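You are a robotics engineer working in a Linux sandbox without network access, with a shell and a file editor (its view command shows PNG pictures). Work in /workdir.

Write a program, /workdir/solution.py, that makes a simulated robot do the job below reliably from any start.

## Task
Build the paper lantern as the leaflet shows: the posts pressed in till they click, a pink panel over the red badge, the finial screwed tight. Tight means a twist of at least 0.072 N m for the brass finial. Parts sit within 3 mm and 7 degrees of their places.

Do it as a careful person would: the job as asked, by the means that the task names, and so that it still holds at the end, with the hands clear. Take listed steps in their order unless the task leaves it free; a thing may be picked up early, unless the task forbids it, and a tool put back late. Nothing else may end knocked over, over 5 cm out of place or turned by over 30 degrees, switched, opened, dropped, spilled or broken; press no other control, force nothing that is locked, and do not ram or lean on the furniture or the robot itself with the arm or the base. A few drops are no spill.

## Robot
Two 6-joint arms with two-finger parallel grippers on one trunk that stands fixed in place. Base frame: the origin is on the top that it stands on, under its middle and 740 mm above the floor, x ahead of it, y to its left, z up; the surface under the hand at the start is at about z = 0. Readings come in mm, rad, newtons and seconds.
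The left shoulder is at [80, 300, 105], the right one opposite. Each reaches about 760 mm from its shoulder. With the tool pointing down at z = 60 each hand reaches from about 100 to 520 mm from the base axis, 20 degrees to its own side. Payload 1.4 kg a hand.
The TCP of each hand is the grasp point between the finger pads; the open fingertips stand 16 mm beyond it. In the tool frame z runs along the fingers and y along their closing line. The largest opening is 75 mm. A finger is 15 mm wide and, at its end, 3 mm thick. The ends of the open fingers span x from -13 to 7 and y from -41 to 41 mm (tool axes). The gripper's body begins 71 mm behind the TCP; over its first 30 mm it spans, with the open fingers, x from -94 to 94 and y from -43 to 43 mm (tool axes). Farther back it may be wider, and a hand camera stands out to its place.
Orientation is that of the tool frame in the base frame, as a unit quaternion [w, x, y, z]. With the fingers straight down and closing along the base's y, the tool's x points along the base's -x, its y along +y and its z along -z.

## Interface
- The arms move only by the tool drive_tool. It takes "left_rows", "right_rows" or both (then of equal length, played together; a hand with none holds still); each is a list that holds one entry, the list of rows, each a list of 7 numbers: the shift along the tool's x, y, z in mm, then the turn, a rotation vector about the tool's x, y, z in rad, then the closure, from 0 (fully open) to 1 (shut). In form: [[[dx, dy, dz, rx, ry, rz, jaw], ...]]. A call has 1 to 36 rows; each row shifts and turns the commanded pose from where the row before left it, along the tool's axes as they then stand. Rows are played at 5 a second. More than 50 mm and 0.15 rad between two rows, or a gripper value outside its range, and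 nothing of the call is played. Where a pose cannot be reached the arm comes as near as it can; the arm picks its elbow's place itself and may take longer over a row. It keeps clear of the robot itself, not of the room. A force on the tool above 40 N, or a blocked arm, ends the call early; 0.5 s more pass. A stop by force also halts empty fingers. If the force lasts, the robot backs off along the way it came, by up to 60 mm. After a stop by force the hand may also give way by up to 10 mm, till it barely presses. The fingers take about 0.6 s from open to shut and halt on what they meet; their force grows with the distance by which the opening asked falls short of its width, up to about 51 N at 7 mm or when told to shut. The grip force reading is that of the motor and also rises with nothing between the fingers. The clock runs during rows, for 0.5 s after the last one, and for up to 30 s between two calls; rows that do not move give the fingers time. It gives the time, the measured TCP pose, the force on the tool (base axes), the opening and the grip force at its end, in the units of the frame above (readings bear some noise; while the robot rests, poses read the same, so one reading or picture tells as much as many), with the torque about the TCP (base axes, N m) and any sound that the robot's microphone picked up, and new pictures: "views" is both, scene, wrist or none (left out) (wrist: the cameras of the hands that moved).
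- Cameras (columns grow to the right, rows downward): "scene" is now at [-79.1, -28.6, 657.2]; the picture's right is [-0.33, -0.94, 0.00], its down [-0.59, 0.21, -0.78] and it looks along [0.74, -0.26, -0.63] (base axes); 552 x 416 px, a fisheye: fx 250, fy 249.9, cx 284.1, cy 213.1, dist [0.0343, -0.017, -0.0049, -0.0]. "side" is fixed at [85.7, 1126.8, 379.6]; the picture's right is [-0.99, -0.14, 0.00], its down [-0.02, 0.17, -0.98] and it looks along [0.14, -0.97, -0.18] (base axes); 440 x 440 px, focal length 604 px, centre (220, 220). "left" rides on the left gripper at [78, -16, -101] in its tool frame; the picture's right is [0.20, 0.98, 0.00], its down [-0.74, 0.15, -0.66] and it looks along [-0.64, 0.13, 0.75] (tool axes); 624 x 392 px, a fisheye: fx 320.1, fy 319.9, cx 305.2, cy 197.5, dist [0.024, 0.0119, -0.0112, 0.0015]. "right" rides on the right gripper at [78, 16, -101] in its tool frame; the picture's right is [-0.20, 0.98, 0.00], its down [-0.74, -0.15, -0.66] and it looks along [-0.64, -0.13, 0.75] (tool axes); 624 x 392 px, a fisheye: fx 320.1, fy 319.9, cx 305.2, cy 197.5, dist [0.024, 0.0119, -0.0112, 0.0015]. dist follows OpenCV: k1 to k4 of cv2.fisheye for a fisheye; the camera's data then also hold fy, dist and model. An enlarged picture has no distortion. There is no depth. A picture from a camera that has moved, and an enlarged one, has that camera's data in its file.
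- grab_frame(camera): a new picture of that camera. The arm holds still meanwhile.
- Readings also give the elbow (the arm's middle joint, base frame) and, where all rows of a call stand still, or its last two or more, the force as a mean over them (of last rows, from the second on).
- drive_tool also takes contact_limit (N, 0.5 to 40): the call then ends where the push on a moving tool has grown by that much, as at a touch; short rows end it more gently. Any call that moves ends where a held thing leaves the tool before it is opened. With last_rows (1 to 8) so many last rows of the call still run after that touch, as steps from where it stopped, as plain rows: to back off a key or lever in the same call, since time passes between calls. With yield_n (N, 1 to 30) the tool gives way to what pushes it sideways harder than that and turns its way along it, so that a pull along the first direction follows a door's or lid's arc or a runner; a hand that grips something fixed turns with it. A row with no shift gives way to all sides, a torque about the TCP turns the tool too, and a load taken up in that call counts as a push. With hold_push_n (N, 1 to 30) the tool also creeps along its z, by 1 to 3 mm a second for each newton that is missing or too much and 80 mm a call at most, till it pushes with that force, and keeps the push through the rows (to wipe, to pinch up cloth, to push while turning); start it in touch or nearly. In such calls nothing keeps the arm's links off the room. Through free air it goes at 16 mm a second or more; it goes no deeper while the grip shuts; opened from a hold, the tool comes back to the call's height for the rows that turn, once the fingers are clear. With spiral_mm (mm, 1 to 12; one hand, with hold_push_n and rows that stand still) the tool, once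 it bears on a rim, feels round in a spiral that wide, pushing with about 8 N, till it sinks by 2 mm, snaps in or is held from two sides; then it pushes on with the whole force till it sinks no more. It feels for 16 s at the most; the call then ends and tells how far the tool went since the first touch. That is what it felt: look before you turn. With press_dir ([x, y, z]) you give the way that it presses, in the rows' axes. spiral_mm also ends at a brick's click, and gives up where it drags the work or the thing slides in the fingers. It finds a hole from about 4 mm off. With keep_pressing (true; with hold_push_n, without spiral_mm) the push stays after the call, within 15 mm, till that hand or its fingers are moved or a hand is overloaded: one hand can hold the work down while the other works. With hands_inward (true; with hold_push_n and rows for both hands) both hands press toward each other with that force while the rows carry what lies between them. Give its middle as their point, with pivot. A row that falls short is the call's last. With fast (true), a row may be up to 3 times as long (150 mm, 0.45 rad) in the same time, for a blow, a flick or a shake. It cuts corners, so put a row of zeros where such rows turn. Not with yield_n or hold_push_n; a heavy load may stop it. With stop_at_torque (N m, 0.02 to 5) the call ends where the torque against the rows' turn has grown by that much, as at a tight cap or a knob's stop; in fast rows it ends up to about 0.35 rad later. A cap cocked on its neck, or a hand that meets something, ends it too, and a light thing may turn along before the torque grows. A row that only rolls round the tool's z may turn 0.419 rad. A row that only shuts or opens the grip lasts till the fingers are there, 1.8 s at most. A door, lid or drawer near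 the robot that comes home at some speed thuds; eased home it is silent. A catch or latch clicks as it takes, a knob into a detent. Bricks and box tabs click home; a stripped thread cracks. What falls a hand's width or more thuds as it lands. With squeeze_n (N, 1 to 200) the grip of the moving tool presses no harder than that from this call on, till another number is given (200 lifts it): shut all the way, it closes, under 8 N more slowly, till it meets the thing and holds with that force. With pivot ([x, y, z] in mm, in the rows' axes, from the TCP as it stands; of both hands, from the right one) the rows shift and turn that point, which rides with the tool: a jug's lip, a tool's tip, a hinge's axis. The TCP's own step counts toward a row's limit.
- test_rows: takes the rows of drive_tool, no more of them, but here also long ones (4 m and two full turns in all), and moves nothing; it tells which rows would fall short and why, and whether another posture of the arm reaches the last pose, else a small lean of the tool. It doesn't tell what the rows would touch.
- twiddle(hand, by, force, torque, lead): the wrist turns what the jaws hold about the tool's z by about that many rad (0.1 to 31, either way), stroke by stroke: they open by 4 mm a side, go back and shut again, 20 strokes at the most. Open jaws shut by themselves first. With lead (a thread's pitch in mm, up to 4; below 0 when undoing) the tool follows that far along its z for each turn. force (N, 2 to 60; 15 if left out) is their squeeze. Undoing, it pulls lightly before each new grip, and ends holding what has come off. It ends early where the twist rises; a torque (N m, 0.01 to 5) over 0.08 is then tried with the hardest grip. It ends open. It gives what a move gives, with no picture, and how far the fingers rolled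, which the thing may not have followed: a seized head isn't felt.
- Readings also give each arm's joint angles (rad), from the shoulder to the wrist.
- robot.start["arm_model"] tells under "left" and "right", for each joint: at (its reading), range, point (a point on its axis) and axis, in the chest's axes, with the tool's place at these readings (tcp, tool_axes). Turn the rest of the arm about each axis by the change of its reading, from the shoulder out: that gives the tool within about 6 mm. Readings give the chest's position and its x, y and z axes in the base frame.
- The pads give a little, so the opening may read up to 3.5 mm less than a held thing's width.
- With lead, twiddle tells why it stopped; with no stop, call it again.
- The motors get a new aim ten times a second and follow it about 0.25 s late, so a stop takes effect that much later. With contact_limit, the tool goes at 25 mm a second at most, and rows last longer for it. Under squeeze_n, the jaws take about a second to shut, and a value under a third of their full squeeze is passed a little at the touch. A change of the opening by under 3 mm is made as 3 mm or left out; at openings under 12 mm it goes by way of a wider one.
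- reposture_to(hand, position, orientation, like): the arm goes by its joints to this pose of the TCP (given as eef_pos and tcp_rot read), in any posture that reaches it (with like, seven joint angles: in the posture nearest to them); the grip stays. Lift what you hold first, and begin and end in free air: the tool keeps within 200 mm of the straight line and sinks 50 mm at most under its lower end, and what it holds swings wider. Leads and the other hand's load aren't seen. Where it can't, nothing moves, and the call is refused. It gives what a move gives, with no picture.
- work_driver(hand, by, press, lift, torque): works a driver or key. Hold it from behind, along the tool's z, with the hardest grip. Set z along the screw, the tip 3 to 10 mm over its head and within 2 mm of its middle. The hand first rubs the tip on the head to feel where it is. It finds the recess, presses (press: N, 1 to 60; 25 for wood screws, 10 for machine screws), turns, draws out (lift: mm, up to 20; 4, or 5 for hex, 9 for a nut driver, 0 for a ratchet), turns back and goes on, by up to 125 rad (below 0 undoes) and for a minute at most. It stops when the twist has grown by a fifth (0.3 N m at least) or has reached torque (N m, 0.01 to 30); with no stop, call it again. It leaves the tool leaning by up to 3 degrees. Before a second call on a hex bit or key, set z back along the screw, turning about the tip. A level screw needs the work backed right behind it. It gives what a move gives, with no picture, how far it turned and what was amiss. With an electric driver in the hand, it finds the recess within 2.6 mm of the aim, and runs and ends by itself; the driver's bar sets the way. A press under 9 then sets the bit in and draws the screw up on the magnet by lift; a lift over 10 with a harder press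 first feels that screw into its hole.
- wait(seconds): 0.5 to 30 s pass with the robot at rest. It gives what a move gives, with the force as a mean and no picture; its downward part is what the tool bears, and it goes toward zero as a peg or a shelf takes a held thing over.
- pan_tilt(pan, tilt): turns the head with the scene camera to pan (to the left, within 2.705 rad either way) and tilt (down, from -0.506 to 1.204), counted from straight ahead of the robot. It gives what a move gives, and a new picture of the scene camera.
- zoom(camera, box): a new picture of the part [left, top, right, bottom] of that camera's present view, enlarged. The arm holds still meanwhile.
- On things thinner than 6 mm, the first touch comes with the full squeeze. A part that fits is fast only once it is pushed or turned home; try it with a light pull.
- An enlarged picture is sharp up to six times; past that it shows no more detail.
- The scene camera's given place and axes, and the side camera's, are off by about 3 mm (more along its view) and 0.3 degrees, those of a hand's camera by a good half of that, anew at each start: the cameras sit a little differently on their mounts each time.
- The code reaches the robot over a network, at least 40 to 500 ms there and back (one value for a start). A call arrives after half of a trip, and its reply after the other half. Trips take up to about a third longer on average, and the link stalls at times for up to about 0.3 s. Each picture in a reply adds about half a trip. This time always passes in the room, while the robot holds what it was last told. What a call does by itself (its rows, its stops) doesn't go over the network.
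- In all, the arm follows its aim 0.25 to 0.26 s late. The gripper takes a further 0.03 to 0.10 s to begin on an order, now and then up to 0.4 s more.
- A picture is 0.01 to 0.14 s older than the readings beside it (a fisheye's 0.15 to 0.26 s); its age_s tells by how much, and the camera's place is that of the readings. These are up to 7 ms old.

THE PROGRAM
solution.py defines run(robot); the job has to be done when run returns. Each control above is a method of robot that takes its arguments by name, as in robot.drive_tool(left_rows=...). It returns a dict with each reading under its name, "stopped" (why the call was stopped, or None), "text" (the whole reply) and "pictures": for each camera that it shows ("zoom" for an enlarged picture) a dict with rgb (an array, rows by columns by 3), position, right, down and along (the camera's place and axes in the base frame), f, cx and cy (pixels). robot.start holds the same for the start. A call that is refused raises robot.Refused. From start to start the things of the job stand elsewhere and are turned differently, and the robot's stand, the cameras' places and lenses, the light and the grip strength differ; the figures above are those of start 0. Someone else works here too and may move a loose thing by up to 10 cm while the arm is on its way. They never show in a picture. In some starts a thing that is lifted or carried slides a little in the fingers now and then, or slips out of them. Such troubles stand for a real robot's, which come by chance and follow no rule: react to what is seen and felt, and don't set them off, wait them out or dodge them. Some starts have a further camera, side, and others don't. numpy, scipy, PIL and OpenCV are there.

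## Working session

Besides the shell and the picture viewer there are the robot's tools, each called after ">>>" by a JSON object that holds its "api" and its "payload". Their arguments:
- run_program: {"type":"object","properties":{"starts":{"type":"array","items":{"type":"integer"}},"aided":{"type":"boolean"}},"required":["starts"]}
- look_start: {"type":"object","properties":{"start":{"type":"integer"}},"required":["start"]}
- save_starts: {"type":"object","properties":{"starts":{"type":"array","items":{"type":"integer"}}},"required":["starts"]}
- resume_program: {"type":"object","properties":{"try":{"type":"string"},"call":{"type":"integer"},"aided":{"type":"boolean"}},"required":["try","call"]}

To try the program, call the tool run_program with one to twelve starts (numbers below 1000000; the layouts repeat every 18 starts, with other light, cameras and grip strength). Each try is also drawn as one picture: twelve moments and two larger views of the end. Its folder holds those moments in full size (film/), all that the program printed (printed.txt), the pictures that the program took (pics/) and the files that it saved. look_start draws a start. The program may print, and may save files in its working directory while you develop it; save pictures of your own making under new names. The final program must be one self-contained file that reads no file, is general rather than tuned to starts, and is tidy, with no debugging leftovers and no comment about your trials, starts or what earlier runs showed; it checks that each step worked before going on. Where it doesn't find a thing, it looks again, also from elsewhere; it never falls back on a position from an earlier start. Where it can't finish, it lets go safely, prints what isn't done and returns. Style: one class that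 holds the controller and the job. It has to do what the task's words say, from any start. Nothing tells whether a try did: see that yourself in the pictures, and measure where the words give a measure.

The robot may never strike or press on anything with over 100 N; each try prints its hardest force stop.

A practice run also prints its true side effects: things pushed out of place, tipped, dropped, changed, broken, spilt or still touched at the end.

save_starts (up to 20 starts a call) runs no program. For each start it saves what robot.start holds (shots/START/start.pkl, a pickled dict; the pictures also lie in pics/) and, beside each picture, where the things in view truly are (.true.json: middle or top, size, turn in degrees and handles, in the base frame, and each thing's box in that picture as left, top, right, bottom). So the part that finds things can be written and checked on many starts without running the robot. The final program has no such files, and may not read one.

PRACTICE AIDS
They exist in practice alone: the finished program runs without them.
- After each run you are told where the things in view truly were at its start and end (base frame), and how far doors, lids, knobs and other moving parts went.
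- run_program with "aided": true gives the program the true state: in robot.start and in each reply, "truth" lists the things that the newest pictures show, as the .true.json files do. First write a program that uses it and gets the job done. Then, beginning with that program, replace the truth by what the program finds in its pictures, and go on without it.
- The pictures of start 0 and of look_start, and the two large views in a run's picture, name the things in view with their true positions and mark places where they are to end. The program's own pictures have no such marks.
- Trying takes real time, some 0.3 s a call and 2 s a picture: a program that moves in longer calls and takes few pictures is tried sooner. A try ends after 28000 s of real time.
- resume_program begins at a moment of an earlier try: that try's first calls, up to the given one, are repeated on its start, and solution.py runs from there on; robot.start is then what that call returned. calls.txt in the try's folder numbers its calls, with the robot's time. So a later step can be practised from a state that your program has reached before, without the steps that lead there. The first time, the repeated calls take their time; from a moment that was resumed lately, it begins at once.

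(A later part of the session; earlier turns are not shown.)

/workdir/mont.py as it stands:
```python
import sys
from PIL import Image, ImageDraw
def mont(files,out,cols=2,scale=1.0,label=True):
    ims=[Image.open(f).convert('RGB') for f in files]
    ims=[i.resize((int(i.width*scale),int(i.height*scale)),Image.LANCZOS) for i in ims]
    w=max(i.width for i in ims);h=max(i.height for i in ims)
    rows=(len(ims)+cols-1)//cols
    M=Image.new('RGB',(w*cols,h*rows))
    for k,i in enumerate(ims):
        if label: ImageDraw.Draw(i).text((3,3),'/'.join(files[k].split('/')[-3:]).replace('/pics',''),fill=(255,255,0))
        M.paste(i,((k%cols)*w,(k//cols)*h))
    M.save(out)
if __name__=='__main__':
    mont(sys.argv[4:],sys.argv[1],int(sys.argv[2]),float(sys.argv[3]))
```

```bash
cd /workdir && cat src/l_*.py src/m_*.py src/z_run.py; cat devlib.py full.py
```

```text
    # ------------------------------------------------------------ the finial

    def plan_stand_up(self, part):
        """An arm, a grip on the lying finial and a pose over the spare place, most upright.

        If it cannot be set upright, it is laid there with its knob toward the arm.
        """
        hold, T = HOLDS[part.kind], self.where(part.name)
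        back, up = raised(-hold.back), raised(hold.lift)
        G = np.array([raised(9) @ tool_turn(flip * np.pi, (-1) ** flip * tilt * DEG) @ raised(-8)
                      for tilt in range(44, 130, 4) for flip in (0, 1)])
        tips = np.repeat([0, 10, 20, 30, 90], 24)
        P = (pose(self.spare + UP) @ np.tile(turns(24), (5, 1, 1))
             @ pose((12, 0, 0)) @ spin(1, tips * DEG) @ pose((-12, 0, 0)))
        slants = np.array([0, -7, 7, -14, 14])
        rolls = spin(2, np.arctan2(-T[2, 1], -T[2, 0]) + slants * DEG)
        picks = T @ rolls @ G[:, None] @ raised(0)
        picks[..., 2, 3] += abs(slants) * .3
        puts = P @ G[:, None]
        blocks, best = self.obstacles([part.name]), None

        def costs(arm, T, floor):
            Q = joints_for(arm.foot.local, np.stack([T, T @ back, up @ T], 1))
            cost, hand = self.strain(arm, Q).max(1), hand_balls(arm.side, 34)
            for k in np.argsort(cost)[:min(40, np.isfinite(cost).sum())]:
                bulk, tips = (self.clearance(arm, Q[k], balls, blocks + [ground(floor)], False).min()
                              for balls in (hand[:36], hand))
                yield (cost[k] + 3 * max(12 - bulk, 0) if bulk > 4 and tips > -1.5 else np.inf), k

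        for arm in self.arms.values():
            toward = P[:, :2, 2] @ unit(arm.foot.local[:2, 3] - self.spare[:2])
            awkward = .5 * tips + (tips == 90) * (90 - 30 * toward)
            for g in range(len(G)):
                take, r = min(((cost + 1.5 * abs(slants[r]), r) for cost, r
                               in costs(arm, picks[g], self.foot_of(part))), default=(np.inf, 0))
                if take < (best.cost if best else np.inf):
                    total, k = min(((take + cost + awkward[k], k) for cost, k
                                    in costs(arm, puts[g], self.spare)), default=(np.inf, 0))
                    if total < (best.cost if best else np.inf):
                        best = Record(cost=total, arm=arm, grip=inv(T) @ picks[g, r],
                                      goal=P[k] @ inv(rolls[r]))
        return best

    def foot_of(self, part):
        """The lowest point of a part."""
        corners = apply(self.where(part.name), np.concatenate(self.kinds[part.kind].shape.solids))
        return corners[corners[:, 2].argmin()]

    def stand_up(self, part):
        plan, hold = self.plan_stand_up(part), HOLDS[part.kind]
        if not plan:
            raise Setback(f'no arm can take the {part.name}')
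        arm = plan.arm
        if not self.ready(arm, part):
            return
        self.pick(part, arm, plan.grip)
        T = plan.goal @ inv(part.local)
        self.travel(arm, self.reach(arm, raised(hold.lift) @ T))
        self.glide(arm, raised(4) @ T, step=4)
        self.settle(arm, self.reach(arm, raised(4) @ T), 2)
        for sink in (2, 4, 6):
            if self.foot_of(part)[2] > self.spare[2] + .5:
                self.glide(arm, raised(-sink) @ T, step=2)
        self.lose(part)
        self.draw_back(arm, wider=10)
        if self.confirm(self.snap(arm.side), part.kind, self.spare * [1, 1, 0]):
            del self.lost[part.name]

    def on_rod(self, height):
        return apply(self.where('frame'), (0, 0, 62 - ROD_TOP + height))

    def round_rod(self, strokes, headings, height):
        """The postures that hold the finial at this height of the rod from these headings."""
        level, x, z, _ = HOLDS['finial'].spots[0]
        return joints_for(strokes.arm.foot.local, pose(self.on_rod(height + level))
                          @ tool_turn(np.asarray(headings), strokes.tilt * DEG) @ pose((-x, 0, -z)))

    def plan_strokes(self):
        """Arms and tilts of the tool, best first, with the headings they sweep clockwise."""
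        blocks, plans = self.obstacles(['finial', 'roof', 'frame']), []
        for arm in self.arms.values():
            outward = np.arctan2(*(self.on_rod(0) - arm.foot.local[:3, 3])[1::-1])
            headings = outward + np.arange(60, -61, -5) * DEG
            for tilt in range(16, 49, 4):
                plan = Record(arm=arm, tilt=tilt)
                Q = self.round_rod(plan, headings, ROD_TOP + HOVER)
                easy = self.room(arm, Q) > .045
                if easy.any():
                    easy[easy] = self.clearance(arm, Q[easy], hand_balls(arm.side, 40), blocks, False) > 8
                if easy.sum() > 8:
                    plan.cost = 300 / easy.sum() + .5 * tilt + .5 * self.strain(arm, Q[easy]).mean()
                    plan.headings = np.linspace(*headings[easy][[0, -1]], 2 + int(easy.sum() * .6))
                    plans.append(plan)
        return sorted(plans, key=lambda plan: plan.cost)

    def sight_finial(self, arm):
        """Measures the lantern and, closely, the finial on it."""
        self.doubt(self.parts['base'], [.3, .3, 0, 0, 0, .005], self.where('base'))
        self.doubt(self.parts['roof'], [.5, .5, 0, 0, 0, .01])
        self.look('scene', ['roof', 'base', 'frame'], 140)
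        return self.look(arm.side, ['finial', 'roof'], 45)[0]

    def set_on_rod(self, arm, strokes):
        """Sets the held finial on the rod, and knows it by the height that it sinks to."""
        part, grip = arm.load, inv(arm.load.local)
        turn = strokes.headings[0] - heading(self.where('base')) - np.arctan2(grip[1, 2], grip[0, 2])
        part.seat = pose(apply(inv(self.where('base')), self.on_rod(0)), (0, 0, turn))
        arm.aside = 5.5 * unit(grip[:2, 1])
        self.travel(arm, self.over_seat(arm, ROD_TOP + HOVER + 5))
        self.doubt(part, [1, .1, 1, .004, .03, .004])
        for aside in [arm.aside] + FEELING:
            if not self.sight_finial(arm):
                raise Setback('the finial has moved in the fingers')
            arm.aside = np.array(aside, float)
            self.line_up(arm, ROD_TOP + 4, .7 + .2 * length(arm.aside))
            self.lower(arm, 1)
            self.look(arm.side, ['roof', 'finial'])
            if length(arm.aside) > 5:
                self.rests_on('finial', 62, 'frame', level=1)
            elif self.height(part) < ROD_TOP - 1.1:
                return
            self.lower(arm, ROD_TOP + HOVER)
        raise Setback('the finial does not go on the rod')

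    def stroke(self, strokes, height):
        """Turns the gripped finial by one stroke and lets go. Tells if it ran freely."""
        arm = strokes.arm
        try:
            self.follow(arm, self.round_rod(strokes, strokes.headings, height - 2), stop_at_torque=.09)
            return True
        except Setback:
            return False
        finally:
            self.set_jaws(arm, 33)

    def grip_on_rod(self, strokes, start, height, squeeze):
        """Swings the open hand round the finial to a heading and grips it there."""
        arm, part = strokes.arm, self.parts['finial']
        now = start + wrap(np.arctan2(*self.where(arm.side)[1::-1, 2]) - start)
        headings = np.linspace(now, start, 2 + int(abs(start - now) / .13))
        Q = self.round_rod(strokes, headings, height + .5)
        self.follow(arm, Q)
        self.settle(arm, Q[-1], 1.3)
        if not squeeze:
            return
        self.set_jaws(arm, 0, squeeze_n=squeeze)
        if abs(arm.width - arm.hold.width) > 3:
            self.set_jaws(arm, 33)
            if not self.sight_finial(arm):
                self.lose(part)
            raise Setback('the finial is not in the fingers')

    def twist_at(self, strokes, heading):
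        """Turns to this heading; returns the torque that the hand then reads round the rod."""
        arm = strokes.arm
        reply = self.follow(arm, self.round_rod(strokes, [heading], .5), rest=0)
        lever = (self.where(arm.side)[:3, 3] - self.on_rod(0)) / 1000
        return reply[arm.side + '_wrist_torque'][2] + np.cross(lever, arm.force)[2]

    def feel_twist(self, strokes, squeeze, idle=0):
        """Turns by a short stroke in steps. Returns the mean twist, less that of the idle hand."""
        start, first, *headings = strokes.headings.mean() + np.arange(18, -19, -6) * DEG
        self.grip_on_rod(strokes, start, 0, squeeze)
        self.twist_at(strokes, first)
        twists = []
        for heading in headings:
            twists.append(self.twist_at(strokes, heading) - idle)
            if twists[1:] and min(twists[-2:]) > 2.3 * TIGHT:
                break
        if squeeze:
            self.set_jaws(strokes.arm, 33)
        return np.mean(twists)

    def tighten(self, strokes, squeeze):
        """Tells if the twist stays well over the mark through two short strokes.

        The grip is so light that it slips before the whole lantern turns.
        """
        idle = self.feel_twist(strokes, 0)
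        return all(self.feel_twist(strokes, squeeze, idle) > 1.7 * TIGHT for _ in range(2))

    def screw_down(self, strokes):
        """Works the finial down the rod, from the open hand round it, till it is tight."""
        arm, part, squeeze = strokes.arm, self.parts['finial'], 28
        fall = PITCH * abs(strokes.headings[0] - strokes.headings[-1]) / (2 * np.pi)
        for count in range(int(1.4 * ROD_TOP / fall)):
            if count % 4 == 0:
                self.doubt(part, [.3, .3, .7, .005, .005, 0])
                self.sight_finial(arm)
            height = max(self.height(part), 0)
            self.grip_on_rod(strokes, strokes.headings[0], height, 18)
            if self.stroke(strokes, height) and self.height(part) > -.6:
                part.local = part.local @ raised(-fall)
            elif height < 2:
                if self.tighten(strokes, squeeze):
                    part.local[2, 3] = part.seat[2, 3]
                    return
                squeeze += 1.5
        raise Setback('the finial does not get tight', weight=4)

    def return_to_rod(self, strokes):
        """Brings the open hand round the finial that is on the rod."""
        arm, hold = strokes.arm, HOLDS['finial']
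        q = self.round_rod(strokes, strokes.headings.mean(), self.height(self.parts['finial']) + .5)
        way = self.way_back(arm, tool_at(arm.foot.local, q), hold.back)
        arm.jaw = 1 - hold.opening / 75
        self.travel(arm, way[-1])
        self.sight_finial(arm)
        arm.hold = hold
        self.follow(arm, way[::-1])

    def fit_finial(self):
        """Takes the next step with the finial: stands it up, takes it, sets it on or screws it down."""
        part, hold = self.parts['finial'], HOLDS['finial']
        if part.parent is None and lean(self.where('finial')) > .5:
            return self.stand_up(part)
        if part.parent is None:
            for self.strokes in self.plan_strokes():
                tilted = Record(**{**vars(hold), 'tilts': [self.strokes.tilt] * 3})
                plan = self.plan(part, pose(self.on_rod(0)), tilted, [self.strokes.arm.side])
                if plan:
                    return self.ready(plan.arm, part) and self.pick(part, plan.arm, plan.grip)
            raise Setback('no arm can put the finial on the rod')
        strokes, arm = self.strokes, self.strokes.arm
        if arm.load:
            self.set_on_rod(arm, strokes)
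            arm.load = None
            self.attach(part, 'base', part.seat @ raised(self.height(part)), [.3, .3, .5, .01, .01, .02])
            self.stroke(strokes, self.height(part) - 1)
        else:
            self.return_to_rod(strokes)
        self.screw_down(strokes)
        self.tight = True
    # ------------------------------------------------------------ making room

    def outlook(self, T, limit=np.inf):
        """The cost of the hardest seat that is still open, were the base at this pose."""
        base, worst = self.parts['base'], 0
        kept, base.local = base.local, T
        gone = [name for name, part in self.parts.items() if part.parent == 'kit']
        for sort, _ in STEPS:
            if self.loose(sort) and worst < limit:
                plans = [[self.plan(part, T @ seat, gone=gone) for part in self.loose(sort)]
                         for seat in self.open_seats(sort)]
                costs = [[plan.cost if plan else np.inf for plan in row] for row in plans]
                worst = max(worst, min(np.diag(np.roll(costs, k, 1)).max() for k in range(len(costs))))
        base.local = kept
        return worst

    def plan_shift(self):
        """If a seat is too hard to reach: a better pose close by, and a grip on a seated post."""
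        here, best = self.where('base'), None
        limit = self.outlook(here)
        if limit < HARD:
            return None
        limit -= 10
        own = [name for name, part in self.parts.items() if 'base' in (name, part.parent)]
        blocks = self.obstacles(own)[1:] + [block(70, 70, 0, 100, T[:2, 3]) for T in ARM_FOOT.values()]
        for shift in [(0, 0, 0)] + ring(36, 0, sides=8):
            for angle in (0, -22, 22):
                goal, effort = here @ pose(shift, (0, 0, angle * DEG)), .1 * length(shift) + .2 * abs(angle)
                rim = apply(goal, self.kinds['base'].shape.points[::5])
                if min(distance_to_block(rim, *B).min() for B in blocks) < 12:
                    continue
                cost = effort + self.outlook(goal, limit - effort)
                for post in self.seated('post') if cost < limit else []:
                    plan = self.plan(post, goal @ post.local, HOLDS['handle'])
                    if plan and cost + .1 * plan.cost < limit:
                        best, limit = plan, cost + .1 * plan.cost
                        best.post, best.goal = post, goal
        return best

    def shift_lantern(self, plan):
        """Slides the lantern a little by one of its posts."""
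        arm, base = plan.arm, self.parts['base']
        if not self.ready(arm, base):
            return
        if self.close_on(arm, plan.post, plan.grip, HOLDS['handle']) is None:
            raise Setback('the post is not in the fingers')
        self.shifted, held = True, inv(self.where(arm.side)) @ base.local
        try:
            self.glide(arm, plan.goal @ inv(held), step=3)
            self.follow(arm, [self.posture(arm)])
        finally:
            T = self.where(arm.side) @ held
            base.local = pose((*T[:2, 3], base.local[2, 3]), (0, 0, heading(T)))
            self.doubt(base, [2, 2, 0, 0, 0, .04], base.local)
        self.draw_back(arm)
        self.sight_lantern([self.snap('scene', self.middle('base') + 50 * UP, 140), self.snap(arm.side)])

    # ------------------------------------------------------------ the job

    def loose(self, sort):
        return [part for part in self.parts.values() if part.sort == sort and part.parent != 'base']

    def seated(self, sort):
        return [part for part in self.parts.values() if part.sort == sort and part.parent == 'base']

    def open_seats(self, sort):
        taken = [part.seat[:3, 3] for part in self.seated(sort)]
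        return [seat for seat in dict(STEPS)[sort]
                if not any(length(seat[:3, 3] - place) < 1 for place in taken)]

    def choose(self, sort):
        """The open seat that is hardest to reach, with the best part and plan for it."""
        loose, seats, choices = self.loose(sort), self.open_seats(sort), []
        for part in loose:
            if part.parent is None and part.seat is not None and length(self.off_seat(part)[:2]) < 10:
                loose, seats = [part], [part.seat]
        for seat in seats:
            plans = [(self.plan(part, self.where('base') @ seat), part) for part in loose]
            plans = [(plan, part, seat @ plan.turn) for plan, part in plans if plan]
            if plans:
                choices.append(min(plans, key=lambda choice: choice[0].cost))
        if not choices:
            raise Setback(f'no arm can put a {sort} in its place')
        return max(choices, key=lambda choice: choice[0].cost)

    def ready(self, arm, part):
        """Clears the way for an arm. Tells if it knows its errors; if not, it learns them now."""
        self.make_way(arm, part.name, 'base')
        if arm.calibrated:
            return True
        self.calibrate(arm)
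        return False

    def fit_next(self, sort):
        for arm in self.arms.values():
            if arm.load:
                return self.place(arm)
        if sort == 'pink panel' and not self.badge_seen:
            return self.seek_badge()
        shift = len(self.seated('post')) > 2 and not self.shifted and self.plan_shift()
        if shift:
            return self.shift_lantern(shift)
        plan, part, seat = self.choose(sort)
        if self.ready(plan.arm, part):
            part.seat, part.let_go = seat, plan.let_go
            self.pick(part, plan.arm, plan.grip)

    def recover(self):
        """Frees the empty hands and looks for what is lost."""
        for arm in self.arms.values():
            if arm.hold and not arm.load:
                self.draw_back(arm)
        for name, place in list(self.lost.items()):
            self.find_again(self.nodes[name], place)
            del self.lost[name]

    def persist(self, step, done):
        """Repeats a step till it is done, through some setbacks."""
        setbacks = 0
        while self.lost or not done():
            try:
                self.recover()
                if not done():
                    step()
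            except Setback as setback:
                print(setback)
                setbacks += setback.weight
                if setbacks > 7:
                    raise

    def build(self):
        self.persist(self.survey, lambda: not self.unseen())
        for sort, _ in STEPS:
            self.persist(lambda: self.fit_next(sort), lambda: not self.open_seats(sort))
        self.persist(self.fit_finial, lambda: self.tight)

    def stand_clear(self, arm):
        if arm.load:
            self.put_back(arm)
        if arm.hold:
            self.draw_back(arm)
        if 'base' in self.parts:
            self.make_way(self.other(arm), 'base')

    def run(self):
        try:
            self.build()
            print('The lantern is built.')
        except Setback as setback:
            print('The lantern is not finished:', setback)
        for arm in self.arms.values():
            try:
                self.stand_clear(arm)
            except Setback as setback:
                print(setback)
def run(robot):
    LanternBuilder(robot).run()
import pickle,glob,json,time,traceback,os
np.set_printoptions(precision=2,suppress=True,linewidth=200)
NAMES={'lantern base':'base','lantern panel':'panel','battery tea light':'light','top frame':'frame','lantern roof':'roof','lantern post':'post','brass finial':'finial'}
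LOGF=open('log.txt','w')
def say(*a):print(*a,file=LOGF,flush=True)
def vals(a):return ' '.join('%.1f'%v for v in a)
def g6(d):return vals(d[:3])+' | '+vals(d[3:]/DEG)
LIMIT=[1100]
class Proxy:
    def __init__(s,robot,calls=0):s.r=robot;s.start=robot.start;s.Refused=robot.Refused;s.calls=calls;s.log=[];s.clock=0;s.truth=[];s.pics=0
    def __getattr__(s,n):
        f=getattr(s.r,n)
        def g(**k):
            if s.calls>=LIMIT[0]:raise RuntimeError('call limit')
            r=f(**k);s.calls+=1;s.clock=r.get('clock',s.clock);s.last=r;s.pics+=len(r.get('pictures',{}))
            if r.get('truth'):s.truth=r['truth']
            s.log.append((s.calls,n,k,{a:b for a,b in r.items() if a not in('pictures','truth')}))
            extra=[l for l in r['text'].split('\n') if any(w in l.lower() for w in('sound','heard','stop','click','thud','crack','short','microph')) and 'stops so far' not in l]
            if extra:say('   #%d'%s.calls,n,extra)
            return r
        return g
class Dev(LanternBuilder):
    def tag(s):return '#%d t%.0f'%(s.robot.calls,s.robot.clock)
    def measure(s,picture,name,*a,**k):
        before=s.relation(picture['node'],name)[0];global LASTFIT;LASTFIT=None;t0=time.process_time()
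        r=super().measure(picture,name,*a,**k);f=LASTFIT
        if f:
            say('  ',s.tag(),'see',picture['node'],name,r,'sc %.2f sh %d su %.0f'%(f.score,f.shown,f.surprise),'d',g6(gap(before,s.relation(picture['node'],name)[0])),'cpu %.2f'%(time.process_time()-t0))
            if 'draw' not in picture:picture['draw']=(255*(picture['rgb']/255.)**.7).astype(np.uint8)
            for u in f.line.pixels[::2]:cv2.circle(picture['draw'],tuple(np.round(u).astype(int)),0,(0,255,0) if r else (255,0,0),-1)
            cv2.imwrite('fit_%03d%s.jpg'%(s.robot.calls,picture['node'][0]),picture['draw'][...,::-1],[1,92])
        return r
    def follow(s,arm,Q,*a,**k):
        r=super().follow(arm,Q,*a,**k)
        say('  ',s.tag(),arm.side[0],'move',len(Q),'at',vals(s.where(arm.side)[:3,3]),'qerr',vals((s.posture(arm)-Q[-1])*1e3),'way',arm.way.astype(int),'trim',vals(arm.trim*1e3),'off',vals(s.where(arm.side)[:3,3]-tool_at(arm.foot.local,Q[-1])[:3,3]),'F',vals(arm.force),'w',arm.width)
        return r
    def lower(s,arm,*a,**k):
        super().lower(arm,*a,**k);s.note('   lower',a,'rel',g6(gap(s.seat_of(arm.load),s.where(arm.load.name))))
    def line_up(s,arm,*a,**k):
        super().line_up(arm,*a,**k);s.note('   lined',arm.aside,'rel',g6(gap(s.seat_of(arm.load),s.where(arm.load.name))))
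    def slot_in(s,arm,*a):
        r=super().slot_in(arm,*a);s.note('   SLOT',r,'rel',g6(s.off_seat(arm.load)));return r
    def measure_movable(s,pics,part,*a):
        before=part.local;r=super().measure_movable(pics,part,*a);d=gap(before,part.local)
        if length(d[:3])>2 or length(d[3:])>.025:s.note('=== MOVED',part.name,g6(d))
        return r
    def sight_finial(s,arm):
        r=super().sight_finial(arm);s.note('   sighted',r,'rel',g6(gap(s.seat_of(s.parts['finial']),s.where('finial'))));s.versus('finial');return r
    def stroke(s,st,h):
        r=super().stroke(st,h);s.note('   STROKE',r,'h %.2f'%h,s.yaws(st) if h<.8 else '');return r
    def yaws(s,st):
        if not s.robot.truth:return ''
        s.robot.grab_frame(camera=st.arm.side);return [(t['name'][-5:],t['yaw'],t['tilt'],t['centre'][2]) for t in s.robot.truth if t['name'] in('lantern base','lantern roof','brass finial')]
    def feel_twist(s,st,sq,*a):
        r=super().feel_twist(st,sq,*a);s.note('   FEEL',sq,'%.3f'%r,s.yaws(st) if sq else '');return r
    def twist_at(s,st,hd):
        r=super().twist_at(st,hd);s.note('   TWIST %.3f'%r,'w',st.arm.width,'hd %.0f'%(hd/DEG),'g',s.robot.last[st.arm.side+'_grasp_force']);return r
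    def rests_on(s,name,*a,**k):
        before=s.where(name);super().rests_on(name,*a,**k);s.note('   rests',name,a,g6(gap(before,s.where(name))))
    def sight_load(s,arm):
        r=super().sight_load(arm);s.note('   sighted',r,'rel',g6(gap(s.seat_of(arm.load),s.where(arm.load.name))));s.versus(arm.load.name);return r
    def pick(s,part,arm,grip,*a,**k):
        s.note('=== pick',part.name,arm.side,'tilt %.0f'%(np.arccos(-grip[2,2])/DEG),'z %.0f'%grip[2,3]);return super().pick(part,arm,grip,*a,**k)
    def shift_lantern(s,plan):
        s.checkpoint('shift%d'%s.robot.calls);s.note('=== SHIFT',plan.arm.side,plan.post.name,g6(gap(s.where('base'),plan.goal)));s.versus('base')
        super().shift_lantern(plan);s.note('=== SHIFTED',g6(gap(s.where('base'),plan.goal)));s.versus('base')
    def lose(s,part):
        s.note('=== LOSE',part.name);s.versus(part.name);super().lose(part)
    def recover(s):
        if s.lost:s.checkpoint('lost%d'%s.robot.calls)
        super().recover()
    def place(s,arm,*a,**k):
        part=arm.load;s.note('=== place',part.name);super().place(arm,*a,**k)
        s.note('placed',part.name,g6(gap(part.seat,part.local)));s.versus(part.name);s.checkpoint(part.name.replace(' ',''))
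    def note(s,*a):say(s.tag(),*a)
    def versus(s,name):
        k=s.parts[name].kind;m=s.middle(name);c=[t for t in s.robot.truth if NAMES.get(t['name'])==k]
        if c:
            t=min(c,key=lambda t:length(t['centre']-m));say('   truth',name,t['centre'],t['yaw'],t['tilt'],'est',vals(m),'%.1f %.1f'%(heading(s.where(name))/DEG,lean(s.where(name))/DEG))
    def checkpoint(s,tag):
        r=s.robot;s.robot=None;pickle.dump((r.calls,s.__dict__),open('ck_%s.pkl'%tag,'wb'));s.robot=r;s.note('checkpoint',tag,'call',r.calls)
    def fit_loose(s,picture,kind,place):
        f=super().fit_loose(picture,kind,place)
        s.note('   loose',kind,picture['node'],'f%d'%picture['f'],vals(place),f and 'merit %.2f score %.2f share %.2f at %s lean %.0f'%(f.merit,f.score,f.share,vals(f.T[:3,3]),lean(f.T)/DEG));return f
_fo=fit_outline
def fit_outline(*a,**k):
    global LASTFIT
    LASTFIT=_fo(*a,**k);return LASTFIT
_print=print
def print(*a,**k):
    _print(*a,**k)
    if 'file' not in k:_print('=== PRINT',*a,file=LOGF,flush=True)
def begin(robot,ck=None):
    if not ck:return Dev(Proxy(robot))
    calls,d=pickle.load(open(ck,'rb'));b=Dev.__new__(Dev);b.__dict__.update(d);b.robot=Proxy(robot,calls);b.kinds=make_kinds()
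    return b
def guarded(b,f):
    t0=time.time()
    try:f(b)
    except Exception:say(traceback.format_exc());print(traceback.format_exc()[-400:])
    pickle.dump(b.robot.log,open('log.pkl','wb'));b.checkpoint('end');print('calls',b.robot.calls,'pics',b.robot.pics,'clock',b.robot.clock,'real %.0f'%(time.time()-t0))
LIMIT[0]=900
def run(robot):guarded(begin(robot),lambda b:b.run())
```

```bash
cd /workdir && grep -n -E "PRINT|pick finial|LOSE" runs/033_start121/log.txt; awk '/=== pick finial/{f=1} f' runs/033_start121/log.txt | cut -c1-230 | head -120
```

```text
735:#346 t587 === pick finial right tilt 64 z 13
746:#354 t609 === LOSE finial
748:=== PRINT the finial has slipped from the fingers
767:#374 t652 === pick finial right tilt 56 z 13
777:#382 t674 === LOSE finial
779:=== PRINT the finial has slipped from the fingers
786:#388 t686 === pick finial right tilt 76 z 11
804:#403 t719 === LOSE finial
810:#406 t722 === pick finial right tilt 20 z 19
1051:=== PRINT The lantern is built.
1056:=== PRINT calls 620 pics 173 clock 1129.0 real 2140
#346 t587 === pick finial right tilt 64 z 13
   #347 t595 r move 6 at 342.3 -174.0 225.3 qerr 4.1 -3.6 0.4 5.5 1.5 0.7 way [-1  1  1 -1 -1  1] trim -1.3 0.1 -6.1 -3.6 -1.2 -0.2 off -1.9 0.1 0.4 F -2.0 0.5 0.7 w 36.0
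   #348 t600 r move 19 at 126.0 -533.3 61.1 qerr -12.8 -15.8 9.3 -7.3 13.4 -11.9 way [-1  1  1  1 -1 -1] trim -0.8 0.0 -3.7 -2.1 -0.7 -0.1 off -5.3 -1.9 2.1 F 1.5 0.7 1.5 w 36.0
#349 t600    loose finial right camera f320 119.2 -522.9 0.0 merit 0.96 score 0.72 share 1.00 at 105.2 -519.3 15.4 lean 91
   #349 t600 see right camera finial True sc 0.69 sh 249 su 3 d 1.7 -4.1 1.5 | 0.2 0.1 -0.0 cpu 0.30
   #349 t600 see right camera finial True sc 0.73 sh 248 su 1 d 1.2 -4.8 1.5 | -1.1 0.4 0.0 cpu 0.51
#349 t600 === MOVED finial 1.9 -3.1 3.6 | 0.2 0.1 0.0
   #350 t603 r move 1 at 130.8 -535.3 57.3 qerr -3.0 -6.2 7.9 -2.5 2.7 -1.6 way [ 1  1 -1  1 -1  1] trim 5.6 7.9 -8.3 1.5 -7.4 5.8 off -1.8 0.9 0.3 F -2.0 3.1 -0.7 w 36.0
   #351 t605 r move 5 at 118.4 -526.7 22.6 qerr -1.5 -2.6 -4.8 4.8 -0.8 4.1 way [-1  1  1 -1  1 -1] trim 5.6 7.9 -8.3 1.5 -7.4 5.8 off 0.2 -0.6 1.5 F 1.6 0.7 1.4 w 36.0
   #352 t605 see right camera finial False sc 0.43 sh 311 su 0 d 0.0 0.0 -0.0 | 0.0 0.0 -0.0 cpu 0.14
   #354 drive_tool ['stopped in row 7 (right hand): the held thing left the tool; the commanded pose is now the measured one']
#354 t609 === LOSE finial
   truth finial [124.0, -524.0, 12.0] 65.0 85 est 119.5 -529.8 38.2 72.6 90.2
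=== PRINT the finial has slipped from the fingers
#354 t609 checkpoint lost354 call 354
   #356 t612 r move 7 at 134.1 -539.9 83.0 qerr 4.0 -0.5 -3.6 -4.8 -0.4 6.4 way [ 1  1 -1  1 -1  1] trim 5.6 7.9 -8.3 1.5 -7.4 5.8 off 2.0 -1.2 -0.1 F -3.6 3.3 -2.7 w 36.0
   #358 t622 r move 38 at 245.2 153.8 217.5 qerr 2.0 3.7 3.8 -12.1 -3.8 4.0 way [ 1  1 -1 -1 -1  1] trim 3.3 4.8 -5.0 0.9 -4.5 3.5 off -0.6 3.1 -1.8 F -0.6 -0.9 -1.7 w 36.0
#359 t622    loose finial scene f650 114.0 -515.0 0.0 merit 0.53 score 0.51 share 1.00 at 108.3 -513.0 16.2 lean 90
   #360 t626 r move 13 at 502.2 -86.2 224.5 qerr 4.9 -8.9 11.8 -5.1 -3.8 6.8 way [-1  1 -1  1 -1  1] trim 2.0 2.9 -3.0 0.5 -2.7 2.1 off -2.5 2.5 0.7 F -12.2 -5.8 -9.2 w 36.0
#363 t626    loose finial scene f650 114.0 -515.0 0.0 merit 0.53 score 0.51 share 1.00 at 108.4 -512.9 16.2 lean 89
#363 t626    loose finial scene f668 219.0 103.0 0.0 merit 0.38 score 0.39 share 1.00 at 209.1 85.6 15.9 lean 90
   #364 t632 r move 16 at 504.7 -506.2 218.5 qerr 0.4 14.2 -10.4 15.1 -8.0 -11.2 way [-1  1 -1  1 -1 -1] trim 1.2 1.7 -1.8 0.3 -1.6 1.3 off -0.0 1.2 -4.6 F 1.5 -0.9 0.2 w 36.0
#366 t632    loose finial scene f650 114.0 -515.0 0.0 merit 0.54 score 0.52 share 1.00 at 108.4 -512.9 16.2 lean 89
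#366 t632    loose finial scene f668 219.0 103.0 0.0 merit 0.39 score 0.40 share 1.00 at 209.1 85.6 15.9 lean 90
   #367 t639 r move 23 at 135.4 -430.4 107.6 qerr 1.4 -0.5 -1.0 -0.3 3.5 -3.9 way [-1 -1  1  1  1  1] trim 0.7 1.0 -1.1 0.2 -1.0 0.8 off -0.4 -0.3 0.2 F 1.2 -4.9 2.5 w 75.0
#368 t639    loose finial right camera f320 126.0 -521.0 0.0 merit 0.87 score 0.63 share 0.49 at 113.6 -513.7 19.7 lean 113
   #369 t644 r move 15 at -109.4 -607.6 238.7 qerr 1.7 -6.9 8.1 -0.9 0.2 3.0 way [-1  1 -1 -1 -1 -1] trim 0.4 0.6 -0.6 0.1 -0.6 0.5 off 1.5 1.1 0.0 F 3.0 2.7 -4.1 w 75.0
   #372 t648 r move 14 at 102.1 -549.9 204.0 qerr -5.2 7.7 -3.0 -2.3 -2.6 -3.5 way [ 1 -1  1  1  1 -1] trim 0.3 0.4 -0.4 0.1 -0.3 0.3 off -0.5 -1.9 -1.0 F 0.4 0.6 -0.9 w 75.0
   #373 t652 r move 17 at 152.9 -442.4 103.2 qerr -5.5 -1.0 -1.5 0.2 -0.7 3.8 way [ 1  1  1  1  1 -1] trim 0.2 0.2 -0.2 0.0 -0.2 0.2 off -0.5 -0.4 0.3 F -0.8 -0.1 2.3 w 75.0
#374 t652    loose finial right camera f320 240.0 -11.0 0.0 merit 0.60 score 0.39 share 1.00 at 217.9 1.1 16.1 lean 90
#374 t652    loose finial right camera f320 120.0 -524.0 0.0 merit 0.82 score 0.58 share 1.00 at 108.9 -515.6 15.6 lean 89
   #374 t652 see right camera finial True sc 0.62 sh 203 su 0 d 0.4 0.4 -0.1 | 1.3 -0.5 -0.0 cpu 0.33
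#374 t652 === pick finial right tilt 56 z 13
   #375 t662 r move 13 at 137.0 -537.2 56.6 qerr -0.5 -0.7 -3.3 -1.1 11.1 -4.3 way [-1  1 -1  1  1  1] trim 0.1 0.1 -0.1 0.0 -0.1 0.1 off -1.0 -2.3 0.8 F -3.0 6.6 -0.4 w 36.5
#376 t662    loose finial right camera f320 121.6 -523.8 0.0 merit 0.88 score 0.64 share 1.00 at 109.5 -516.0 15.5 lean 90
   #376 t662 see right camera finial True sc 0.68 sh 255 su 0 d 1.5 -0.3 0.7 | 0.4 0.4 -0.0 cpu 0.27
   #376 t662 see right camera finial True sc 0.69 sh 256 su 0 d 1.3 -0.2 0.8 | 0.7 0.0 0.1 cpu 0.46
   #377 t666 r move 6 at 119.8 -522.7 21.2 qerr -0.4 -1.0 2.2 2.8 1.2 -0.2 way [-1  1  1 -1  1 -1] trim 0.1 0.1 -0.1 0.0 -0.1 0.1 off -0.8 0.8 0.5 F 1.2 -1.3 2.1 w 36.5
   #378 t666 see right camera finial False sc 0.45 sh 315 su 1 d 0.0 0.0 0.0 | -0.0 0.0 0.0 cpu 0.14
   #379 t667 r move 1 at 120.0 -523.4 20.6 qerr -0.4 -0.4 1.6 -0.2 1.3 -2.5 way [ 1  1 -1 -1 -1 -1] trim 0.3 0.7 -1.2 -1.4 -0.7 0.2 off -0.5 0.1 0.0 F -1.5 2.5 0.8 w 36.5
   #381 t671 r move 6 at 121.7 -524.9 41.5 qerr 2.4 14.5 -3.8 -8.6 0.1 -1.2 way [ 1 -1 -1  1 -1 -1] trim 0.3 0.7 -1.2 -1.4 -0.7 0.2 off 1.4 -1.5 -3.9 F 0.8 0.0 -2.2 w 22.8
   #382 drive_tool ['stopped in row 7 (right hand): the held thing left the tool; the commanded pose is now the measured one']
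#382 t674 === LOSE finial
   truth finial [189.0, -562.0, 12.0] 63.0 85 est 215.7 -567.8 51.7 -52.7 60.3
=== PRINT the finial has slipped from the fingers
#382 t674 checkpoint lost382 call 382
   #384 t677 r move 7 at 219.1 -559.3 93.1 qerr 4.1 6.6 3.2 -2.2 0.6 0.4 way [ 1 -1 -1  1  0  1] trim 0.2 0.4 -0.7 -0.8 -0.4 0.1 off 0.8 0.9 -2.5 F -0.7 -1.1 -2.1 w 36.5
   #385 t684 r move 28 at 423.4 30.5 225.1 qerr -0.3 -10.4 9.8 -10.7 -2.7 2.1 way [ 1  1 -1 -1 -1  1] trim 0.1 0.2 -0.4 -0.5 -0.3 0.1 off -0.2 0.4 2.7 F 3.1 2.9 2.4 w 36.5
#386 t684    loose finial scene f650 177.0 -551.0 0.0 merit 0.97 score 0.51 share 1.00 at 173.1 -548.1 15.6 lean 90
#388 t686    loose finial scene f1705 186.1 -555.7 0.0 merit 1.03 score 0.58 share 1.00 at 174.7 -549.7 15.8 lean 88
   #388 t686 see scene finial True sc 0.65 sh 296 su 0 d 0.3 -0.2 -0.0 | -1.2 -1.3 0.0 cpu 0.22
#388 t686 === pick finial right tilt 76 z 11
   #389 t693 r move 4 at 446.7 -12.0 259.9 qerr -0.2 10.8 5.0 2.3 -0.8 -0.5 way [-1 -1  1 -1  1  1] trim 0.1 0.1 -0.3 -0.3 -0.2 0.0 off 0.7 0.5 -6.8 F 8.4 7.5 8.3 w 36.5
   #390 t699 r move 28 at 192.1 -553.9 63.8 qerr 4.6 1.8 5.8 5.3 -1.3 -1.1 way [-1 -1  1  1  1 -1] trim 0.0 0.1 -0.2 -0.2 -0.1 0.0 off -0.3 3.1 -1.0 F 4.3 -3.3 1.3 w 36.5
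#391 t699    loose finial right camera f320 186.3 -559.4 0.0 merit 0.67 score 0.43 share 1.00 at 198.3 -558.8 15.7 lean 90
   #391 t699 see right camera finial True sc 0.58 sh 245 su 0 d 2.0 -1.0 2.0 | -0.1 -0.3 -0.1 cpu 0.28
   #391 t699 see right camera finial True sc 0.57 sh 245 su 0 d 1.6 -2.1 1.9 | -3.0 -0.1 0.0 cpu 0.46
#391 t699 === MOVED finial 2.1 -0.7 2.0 | -0.1 -0.3 -0.0
   #392 t702 r move 1 at 193.3 -559.6 64.8 qerr -1.5 0.4 -8.5 7.1 0.4 -0.5 way [-1  1 -1 -1  1 -1] trim -2.3 -0.8 -3.1 -2.8 0.6 0.6 off -0.1 -0.9 1.9 F -1.8 3.4 -0.5 w 36.5
   #393 t704 r move 6 at 186.6 -558.6 26.1 qerr 3.7 -4.4 -5.8 1.7 -0.2 5.7 way [-1  1  1 -1  1 -1] trim -2.3 -0.8 -3.1 -2.8 0.6 0.6 off 2.1 -0.9 2.2 F 0.6 2.0 2.1 w 36.5
   #394 t704 see right camera finial True sc 0.76 sh 339 su 1 d 1.5 -0.8 0.3 | -0.3 -0.7 -0.3 cpu 0.20
   #395 t705 r move 1 at 186.1 -559.3 25.2 qerr 3.1 2.7 -14.3 13.0 0.4 1.8 way [-1 -1  1 -1  1 -1] trim -4.1 1.4 -0.1 -3.7 0.6 -2.3 off 1.5 -0.9 2.6 F 3.0 -3.0 1.7 w 36.5
   #396 t706 r move 1 at 184.5 -558.4 24.0 qerr 0.1 -1.6 -3.3 5.5 0.5 0.5 way [-1 -1  1 -1 -1 -1] trim -5.7 0.0 7.0 -10.2 0.4 -3.2 off -0.1 0.0 1.4 F 3.4 -3.5 2.0 w 36.2
   #398 t710 r move 6 at 183.8 -557.8 43.0 qerr -1.2 10.6 9.4 -12.6 0.2 -1.2 way [-1 -1 -1  1 -1 -1] trim -5.7 0.0 7.0 -10.2 0.4 -3.2 off -0.6 0.3 -5.2 F 1.0 0.3 -3.1 w 23.0
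   #399 t713 r move 13 at 407.2 -494.5 112.9 qerr -4.6 1.9 16.6 1.3 -5.1 -2.6 way [ 1 -1  1 -1 -1  1] trim -3.4 0.0 4.2 -6.1 0.3 -1.9 off -4.4 1.1 -7.4 F -0.3 1.5 -1.4 w 23.0
   #400 t715 r move 6 at 419.2 -404.2 51.9 qerr 2.0 -3.0 7.1 12.1 7.7 4.1 way [ 1 -1  1 -1 -1  1] trim -2.0 0.0 2.5 -3.7 0.2 -1.2 off -4.4 1.0 -3.3 F 3.1 -1.9 0.1 w 23.0
   #401 t717 r move 5 at 421.1 -404.7 32.3 qerr 1.4 0.8 -1.2 14.3 4.5 0.7 way [-1  1  1 -1 -1 -1] trim -2.0 0.0 2.5 -3.7 0.2 -1.2 off -2.5 0.6 -1.9 F 0.6 0.8 1.3 w 23.0
   #402 t718 r move 1 at 422.1 -404.9 32.9 qerr 1.3 -0.5 3.2 2.5 3.7 0.7 way [-1 -1  1 -1 -1 -1] trim -2.7 -0.4 3.1 -10.8 -2.1 -1.5 off -1.5 0.4 -1.3 F 0.8 0.2 -0.3 w 23.0
   #403 t719 r move 3 at 422.0 -404.4 28.4 qerr 1.5 -5.0 0.2 10.0 1.1 0.8 way [-1  1  1 -1 -1 -1] trim -2.7 -0.4 3.1 -10.8 -2.1 -1.5 off -1.5 0.9 0.2 F -1.0 0.0 3.6 w 23.0
#403 t719 === LOSE finial
   truth finial [433.0, -406.0, 27.0] 148.0 30 est 433.4 -407.1 26.2 -7.1 30.3
   #405 t722 r move 7 at 398.2 -397.0 56.2 qerr 4.7 6.2 0.1 -12.9 3.4 1.4 way [-1 -1  1  1 -1 -1] trim -2.7 -0.4 3.1 -10.8 -2.1 -1.5 off 2.4 0.3 -0.2 F 3.9 -0.5 -0.4 w 46.0
#406 t722    loose finial right camera f320 426.1 -405.7 0.0 merit 0.99 score 0.75 share 1.00 at 429.9 -410.5 4.4 lean 1
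   #406 t722 see right camera finial True sc 0.83 sh 261 su 0 d -2.7 1.1 1.0 | -0.0 0.5 -0.0 cpu 0.29
#406 t722    rests finial (np.float64(7.992555065925856),) -5.1 2.3 2.5 | 0.0 -1.7 0.2
#406 t722 === pick finial right tilt 20 z 19
   #407 t727 r move 7 at 404.7 -401.9 64.8 qerr 3.8 -7.8 11.7 -16.0 3.5 -1.5 way [ 1  1 -1  1  1 -1] trim -1.6 -0.3 1.9 -6.5 -1.3 -0.9 off 0.8 0.4 -0.1 F -4.5 0.1 -1.9 w 36.0
#408 t727    loose finial right camera f320 422.2 -407.2 0.0 merit 1.09 score 0.85 share 1.00 at 425.9 -408.9 3.8 lean 0
   #408 t727 see right camera finial True sc 0.83 sh 239 su 0 d -0.7 0.0 -0.1 | -0.0 -0.0 -0.1 cpu 0.13
   #409 t730 r move 5 at 418.0 -405.2 28.7 qerr 1.6 -3.9 0.4 -4.9 -2.5 -1.6 way [-1  1  1 -1 -1  1] trim -1.6 -0.3 1.9 -6.5 -1.3 -0.9 off 1.6 0.5 1.4 F 0.3 0.7 1.5 w 36.0
   #410 t730 see right camera finial True sc 0.71 sh 300 su 0 d 0.3 0.1 -0.0 | 0.0 -0.0 -0.1 cpu 0.13
   #411 t731 r move 1 at 417.4 -405.6 27.0 qerr 0.9 3.4 -3.2 0.7 0.2 1.9 way [-1  1 -1  1  1  1] trim -2.5 1.7 1.7 -4.1 0.0 -0.1 off 0.7 0.1 -0.3 F -4.8 1.7 -0.4 w 36.0
   #413 t735 r move 6 at 416.4 -406.0 45.4 qerr -0.5 19.2 0.7 -1.3 2.2 0.2 way [-1 -1 -1  1  1  1] trim -2.5 1.7 1.7 -4.1 0.0 -0.1 off -1.0 -0.2 -6.7 F 0.8 -0.4 -3.4 w 23.0
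   #414 t739 r move 17 at 345.4 -183.1 276.4 qerr -3.2 13.2 -2.4 2.2 -6.1 -2.5 way [ 1 -1 -1  1 -1 -1] trim -1.5 1.0 1.0 -2.4 0.0 -0.1 off 2.0 0.7 -3.0 F 4.2 -0.7 1.8 w 23.0
   #415 t741 r move 5 at 311.5 -163.6 230.1 qerr -8.8 3.8 -5.1 5.1 -5.1 -7.2 way [ 1  1  1  1  1 -1] trim -0.9 0.6 0.6 -1.5 0.0 -0.0 off 1.1 -1.4 0.3 F 0.0 -0.9 0.8 w 23.0
   #417 t743 see scene roof True sc 0.88 sh 1496 su 0 d 0.1 0.4 -0.1 | 0.0 -0.0 -0.0 cpu 0.10
   #417 t743 see scene base True sc 0.81 sh 2940 su 0 d -0.1 -0.1 0.0 | -0.0 0.0 -0.0 cpu 0.19
   #419 t743 see close-up finial True sc 0.84 sh 522 su 0 d 1.0 -0.2 -0.2 | -0.0 -0.1 -0.0 cpu 0.23
   #419 t743 see close-up roof True sc 0.89 sh 1111 su 10 d -1.4 0.6 0.3 | 0.2 0.1 0.1 cpu 0.16
#419 t743    sighted True rel 0.0 3.6 19.0 | -0.7 -0.5 -0.0
   truth finial [312.0, -159.0, 226.0] -114.0 0 est 312.8 -158.0 226.0 95.0 0.8
   #420 t746 r move 5 at 310.6 -162.8 221.9 qerr -1.2 1.9 2.3 0.7 2.0 -5.7 way [ 1 -1  1 -1  1  1] trim -0.9 0.6 0.6 -1.5 0.0 -0.0 off 0.3 -0.7 -1.1 F 3.7 -0.7 2.8 w 23.0
#420 t746    lined [1.42 5.31] rel 0.6 5.1 10.9 | 0.1 0.2 0.2
   #421 t747 r move 4 at 309.8 -162.4 218.6 qerr 0.9 -15.2 -11.0 2.2 1.5 -2.7 way [ 1 -1  1 -1 -1  1] trim -0.9 0.6 0.6 -1.5 0.0 -0.0 off -0.4 -0.3 6.6 F 3.1 -0.1 7.2 w 23.0
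#421 t747    lower (1,) rel 1.3 5.4 7.7 | -1.4 -0.4 0.2
   #422 t747 see right camera roof True sc 0.83 sh 758 su 2 d -0.5 0.7 0.0 | 0.0 0.0 0.1 cpu 0.22
   #422 t747 see right camera finial True sc 0.49 sh 190 su 0 d 0.1 -0.0 -0.1 | 0.0 0.0 -0.0 cpu 0.13
#422 t747    rests finial (62, 'frame') -0.2 0.1 0.2 | -0.0 -0.0 0.0
   #423 t749 r move 3 at 309.4 -161.1 222.8 qerr 3.7 -2.0 11.3 -6.9 -1.8 2.1 way [ 1  1 -1  1 -1  1] trim -0.9 0.6 0.6 -1.5 0.0 -0.0 off -0.9 1.1 -2.2 F -3.3 -2.3 -3.9 w 23.0
#423 t749    lower (14,) rel 2.6 6.2 11.8 | 0.2 -0.1 0.1
   #424 t749 see scene roof True sc 0.87 sh 1453 su 0 d 0.1 -0.0 -0.0 | -0.0 -0.0 0.0 cpu 0.15
   #424 t749 see scene base True sc 0.83 sh 2927 su 0 d -0.1 -0.1 0.0 | -0.0 0.0 -0.0 cpu 0.14
   #426 t749 see close-up finial True sc 0.83 sh 523 su 0 d 0.0 -0.0 -0.0 | -0.0 -0.0 -0.0 cpu 0.15
   #426 t749 see close-up roof True sc 0.87 sh 1057 su 2 d -0.3 0.3 0.2 | 0.1 0.0 -0.1 cpu 0.10
#426 t749    sighted True rel 2.4 6.3 11.9 | 0.1 -0.2 0.1
   truth finial [309.0, -157.0, 219.0] -113.0 1 est 310.1 -155.8 219.0 95.1 0.2
   #427 t752 r move 5 at 314.4 -161.7 222.4 qerr 8.7 1.7 -0.0 2.1 4.6 5.5 way [ 1 -1  1 -1  1  1] trim -0.9 0.6 0.6 -1.5 0.0 -0.0 off -1.3 1.3 -0.5 F 2.4 -0.5 1.3 w 23.0
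   #428 t753 r move 5 at 314.7 -162.1 222.8 qerr 7.3 -0.2 0.3 1.0 4.6 2.1 way [ 1 -1  1 -1  1  1] trim -6.1 -0.4 0.6 -2.8 -2.8 -3.3 off -1.0 1.0 -0.1 F 2.5 0.9 2.5 w 23.0
   #429 t755 r move 5 at 316.2 -161.9 221.9 qerr 3.2 -1.6 6.2 -8.8 1.2 2.1 way [ 1 -1  1 -1  1  1] trim -10.5 -0.3 0.4 -3.3 -5.6 -4.6 off 0.5 1.1 -1.0 F 2.4 0.8 1.9 w 23.0
   #430 t757 r move 5 at 315.8 -163.6 223.4 qerr -1.2 -1.3 -0.6 0.6 1.2 -1.3 way [ 1 -1  1 -1  1  1] trim -12.4 0.7 -3.3 2.0 -6.3 -5.8 off 0.1 -0.6 0.5 F 2.3 -0.4 1.6 w 23.0
#430 t757    lined [0. 0.] rel -0.6 -0.1 12.5 | -0.1 0.0 -0.0
   #431 t758 r move 4 at 315.3 -163.2 218.7 qerr -3.5 -13.3 -12.7 3.8 -5.5 -1.9 way [ 1 -1  1 -1 -1  1] trim -12.4 0.7 -3.3 2.0 -6.3 -5.8 off -0.3 -0.2 6.7 F 3.4 0.0 7.7 w 23.0
#431 t758    lower (1,) rel 0.1 -0.0 7.8 | -1.1 -0.7 -0.0
   #432 t758 see right camera roof True sc 0.83 sh 739 su 2 d -0.5 0.6 -0.1 | 0.0 0.0 0.1 cpu 0.17
   #432 t758 see right camera finial True sc 0.56 sh 190 su 0 d 0.0 -0.0 -0.0 | -0.0 0.0 0.0 cpu 0.12
   #433 t760 r move 3 at 316.0 -164.3 224.2 qerr -7.0 -3.6 7.6 -4.5 -5.0 -3.9 way [ 1  1 -1  1  1  1] trim -12.4 0.7 -3.3 2.0 -6.3 -5.8 off 0.3 -1.2 -0.8 F -2.5 -1.4 -3.8 w 23.0
#433 t760    lower (14,) rel -1.1 -0.3 13.2 | -0.0 -0.3 -0.1
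   #434 t760 see scene roof True sc 0.86 sh 1503 su 0 d 0.1 -0.0 -0.1 | -0.0 -0.0 0.1 cpu 0.12
   #434 t760 see scene base True sc 0.83 sh 2959 su 0 d -0.0 -0.0 -0.0 | -0.0 -0.0 -0.0 cpu 0.14
   #436 t760 see close-up finial True sc 0.83 sh 523 su 0 d 0.1 -0.0 -0.0 | -0.1 -0.1 -0.0 cpu 0.12
```

```bash
cd /workdir && ls runs/033_start121 | head -30; ls runs/033_start121/fit_3[4-9]*; grep -i -n -E "slip|slid|drop|moved" runs/033_start121/printed.txt runs/033_start121/*.txt | grep -v "^runs/033_start121/log" | head; python mont.py tmp/m.png 2 1 runs/033_start121/fit_349r.jpg runs/033_start121/fit_352r.jpg runs/033_start121/fit_376r.jpg runs/033_start121/fit_378r.jpg runs/033_start121/fit_391r.jpg runs/033_start121/fit_394r.jpg
```

```text
calls.txt
ck_end.pkl
ck_frame.pkl
ck_greenpanel3.pkl
ck_greenpanel4.pkl
ck_light.pkl
ck_lost354.pkl
ck_lost382.pkl
ck_pinkpanel1.pkl
ck_pinkpanel2.pkl
ck_post1.pkl
ck_post2.pkl
ck_post3.pkl
ck_post4.pkl
ck_roof.pkl
film
film.png
fit_012s.jpg
fit_013s.jpg
fit_014s.jpg
fit_018s.jpg
fit_027s.jpg
fit_029r.jpg
fit_031r.jpg
fit_033r.jpg
fit_036r.jpg
fit_038r.jpg
fit_040r.jpg
fit_042r.jpg
fit_047r.jpg
runs/033_start121/fit_346r.jpg
runs/033_start121/fit_346s.jpg
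runs/033_start121/fit_349r.jpg
runs/033_start121/fit_352r.jpg
runs/033_start121/fit_374r.jpg
runs/033_start121/fit_376r.jpg
runs/033_start121/fit_378r.jpg
runs/033_start121/fit_388s.jpg
runs/033_start121/fit_391r.jpg
runs/033_start121/fit_394r.jpg
runs/033_start121/printed.txt:1:the finial has slipped from the fingers
runs/033_start121/printed.txt:2:the finial has slipped from the fingers
runs/033_start121/printed.txt:1:the finial has slipped from the fingers
runs/033_start121/printed.txt:2:the finial has slipped from the fingers
```

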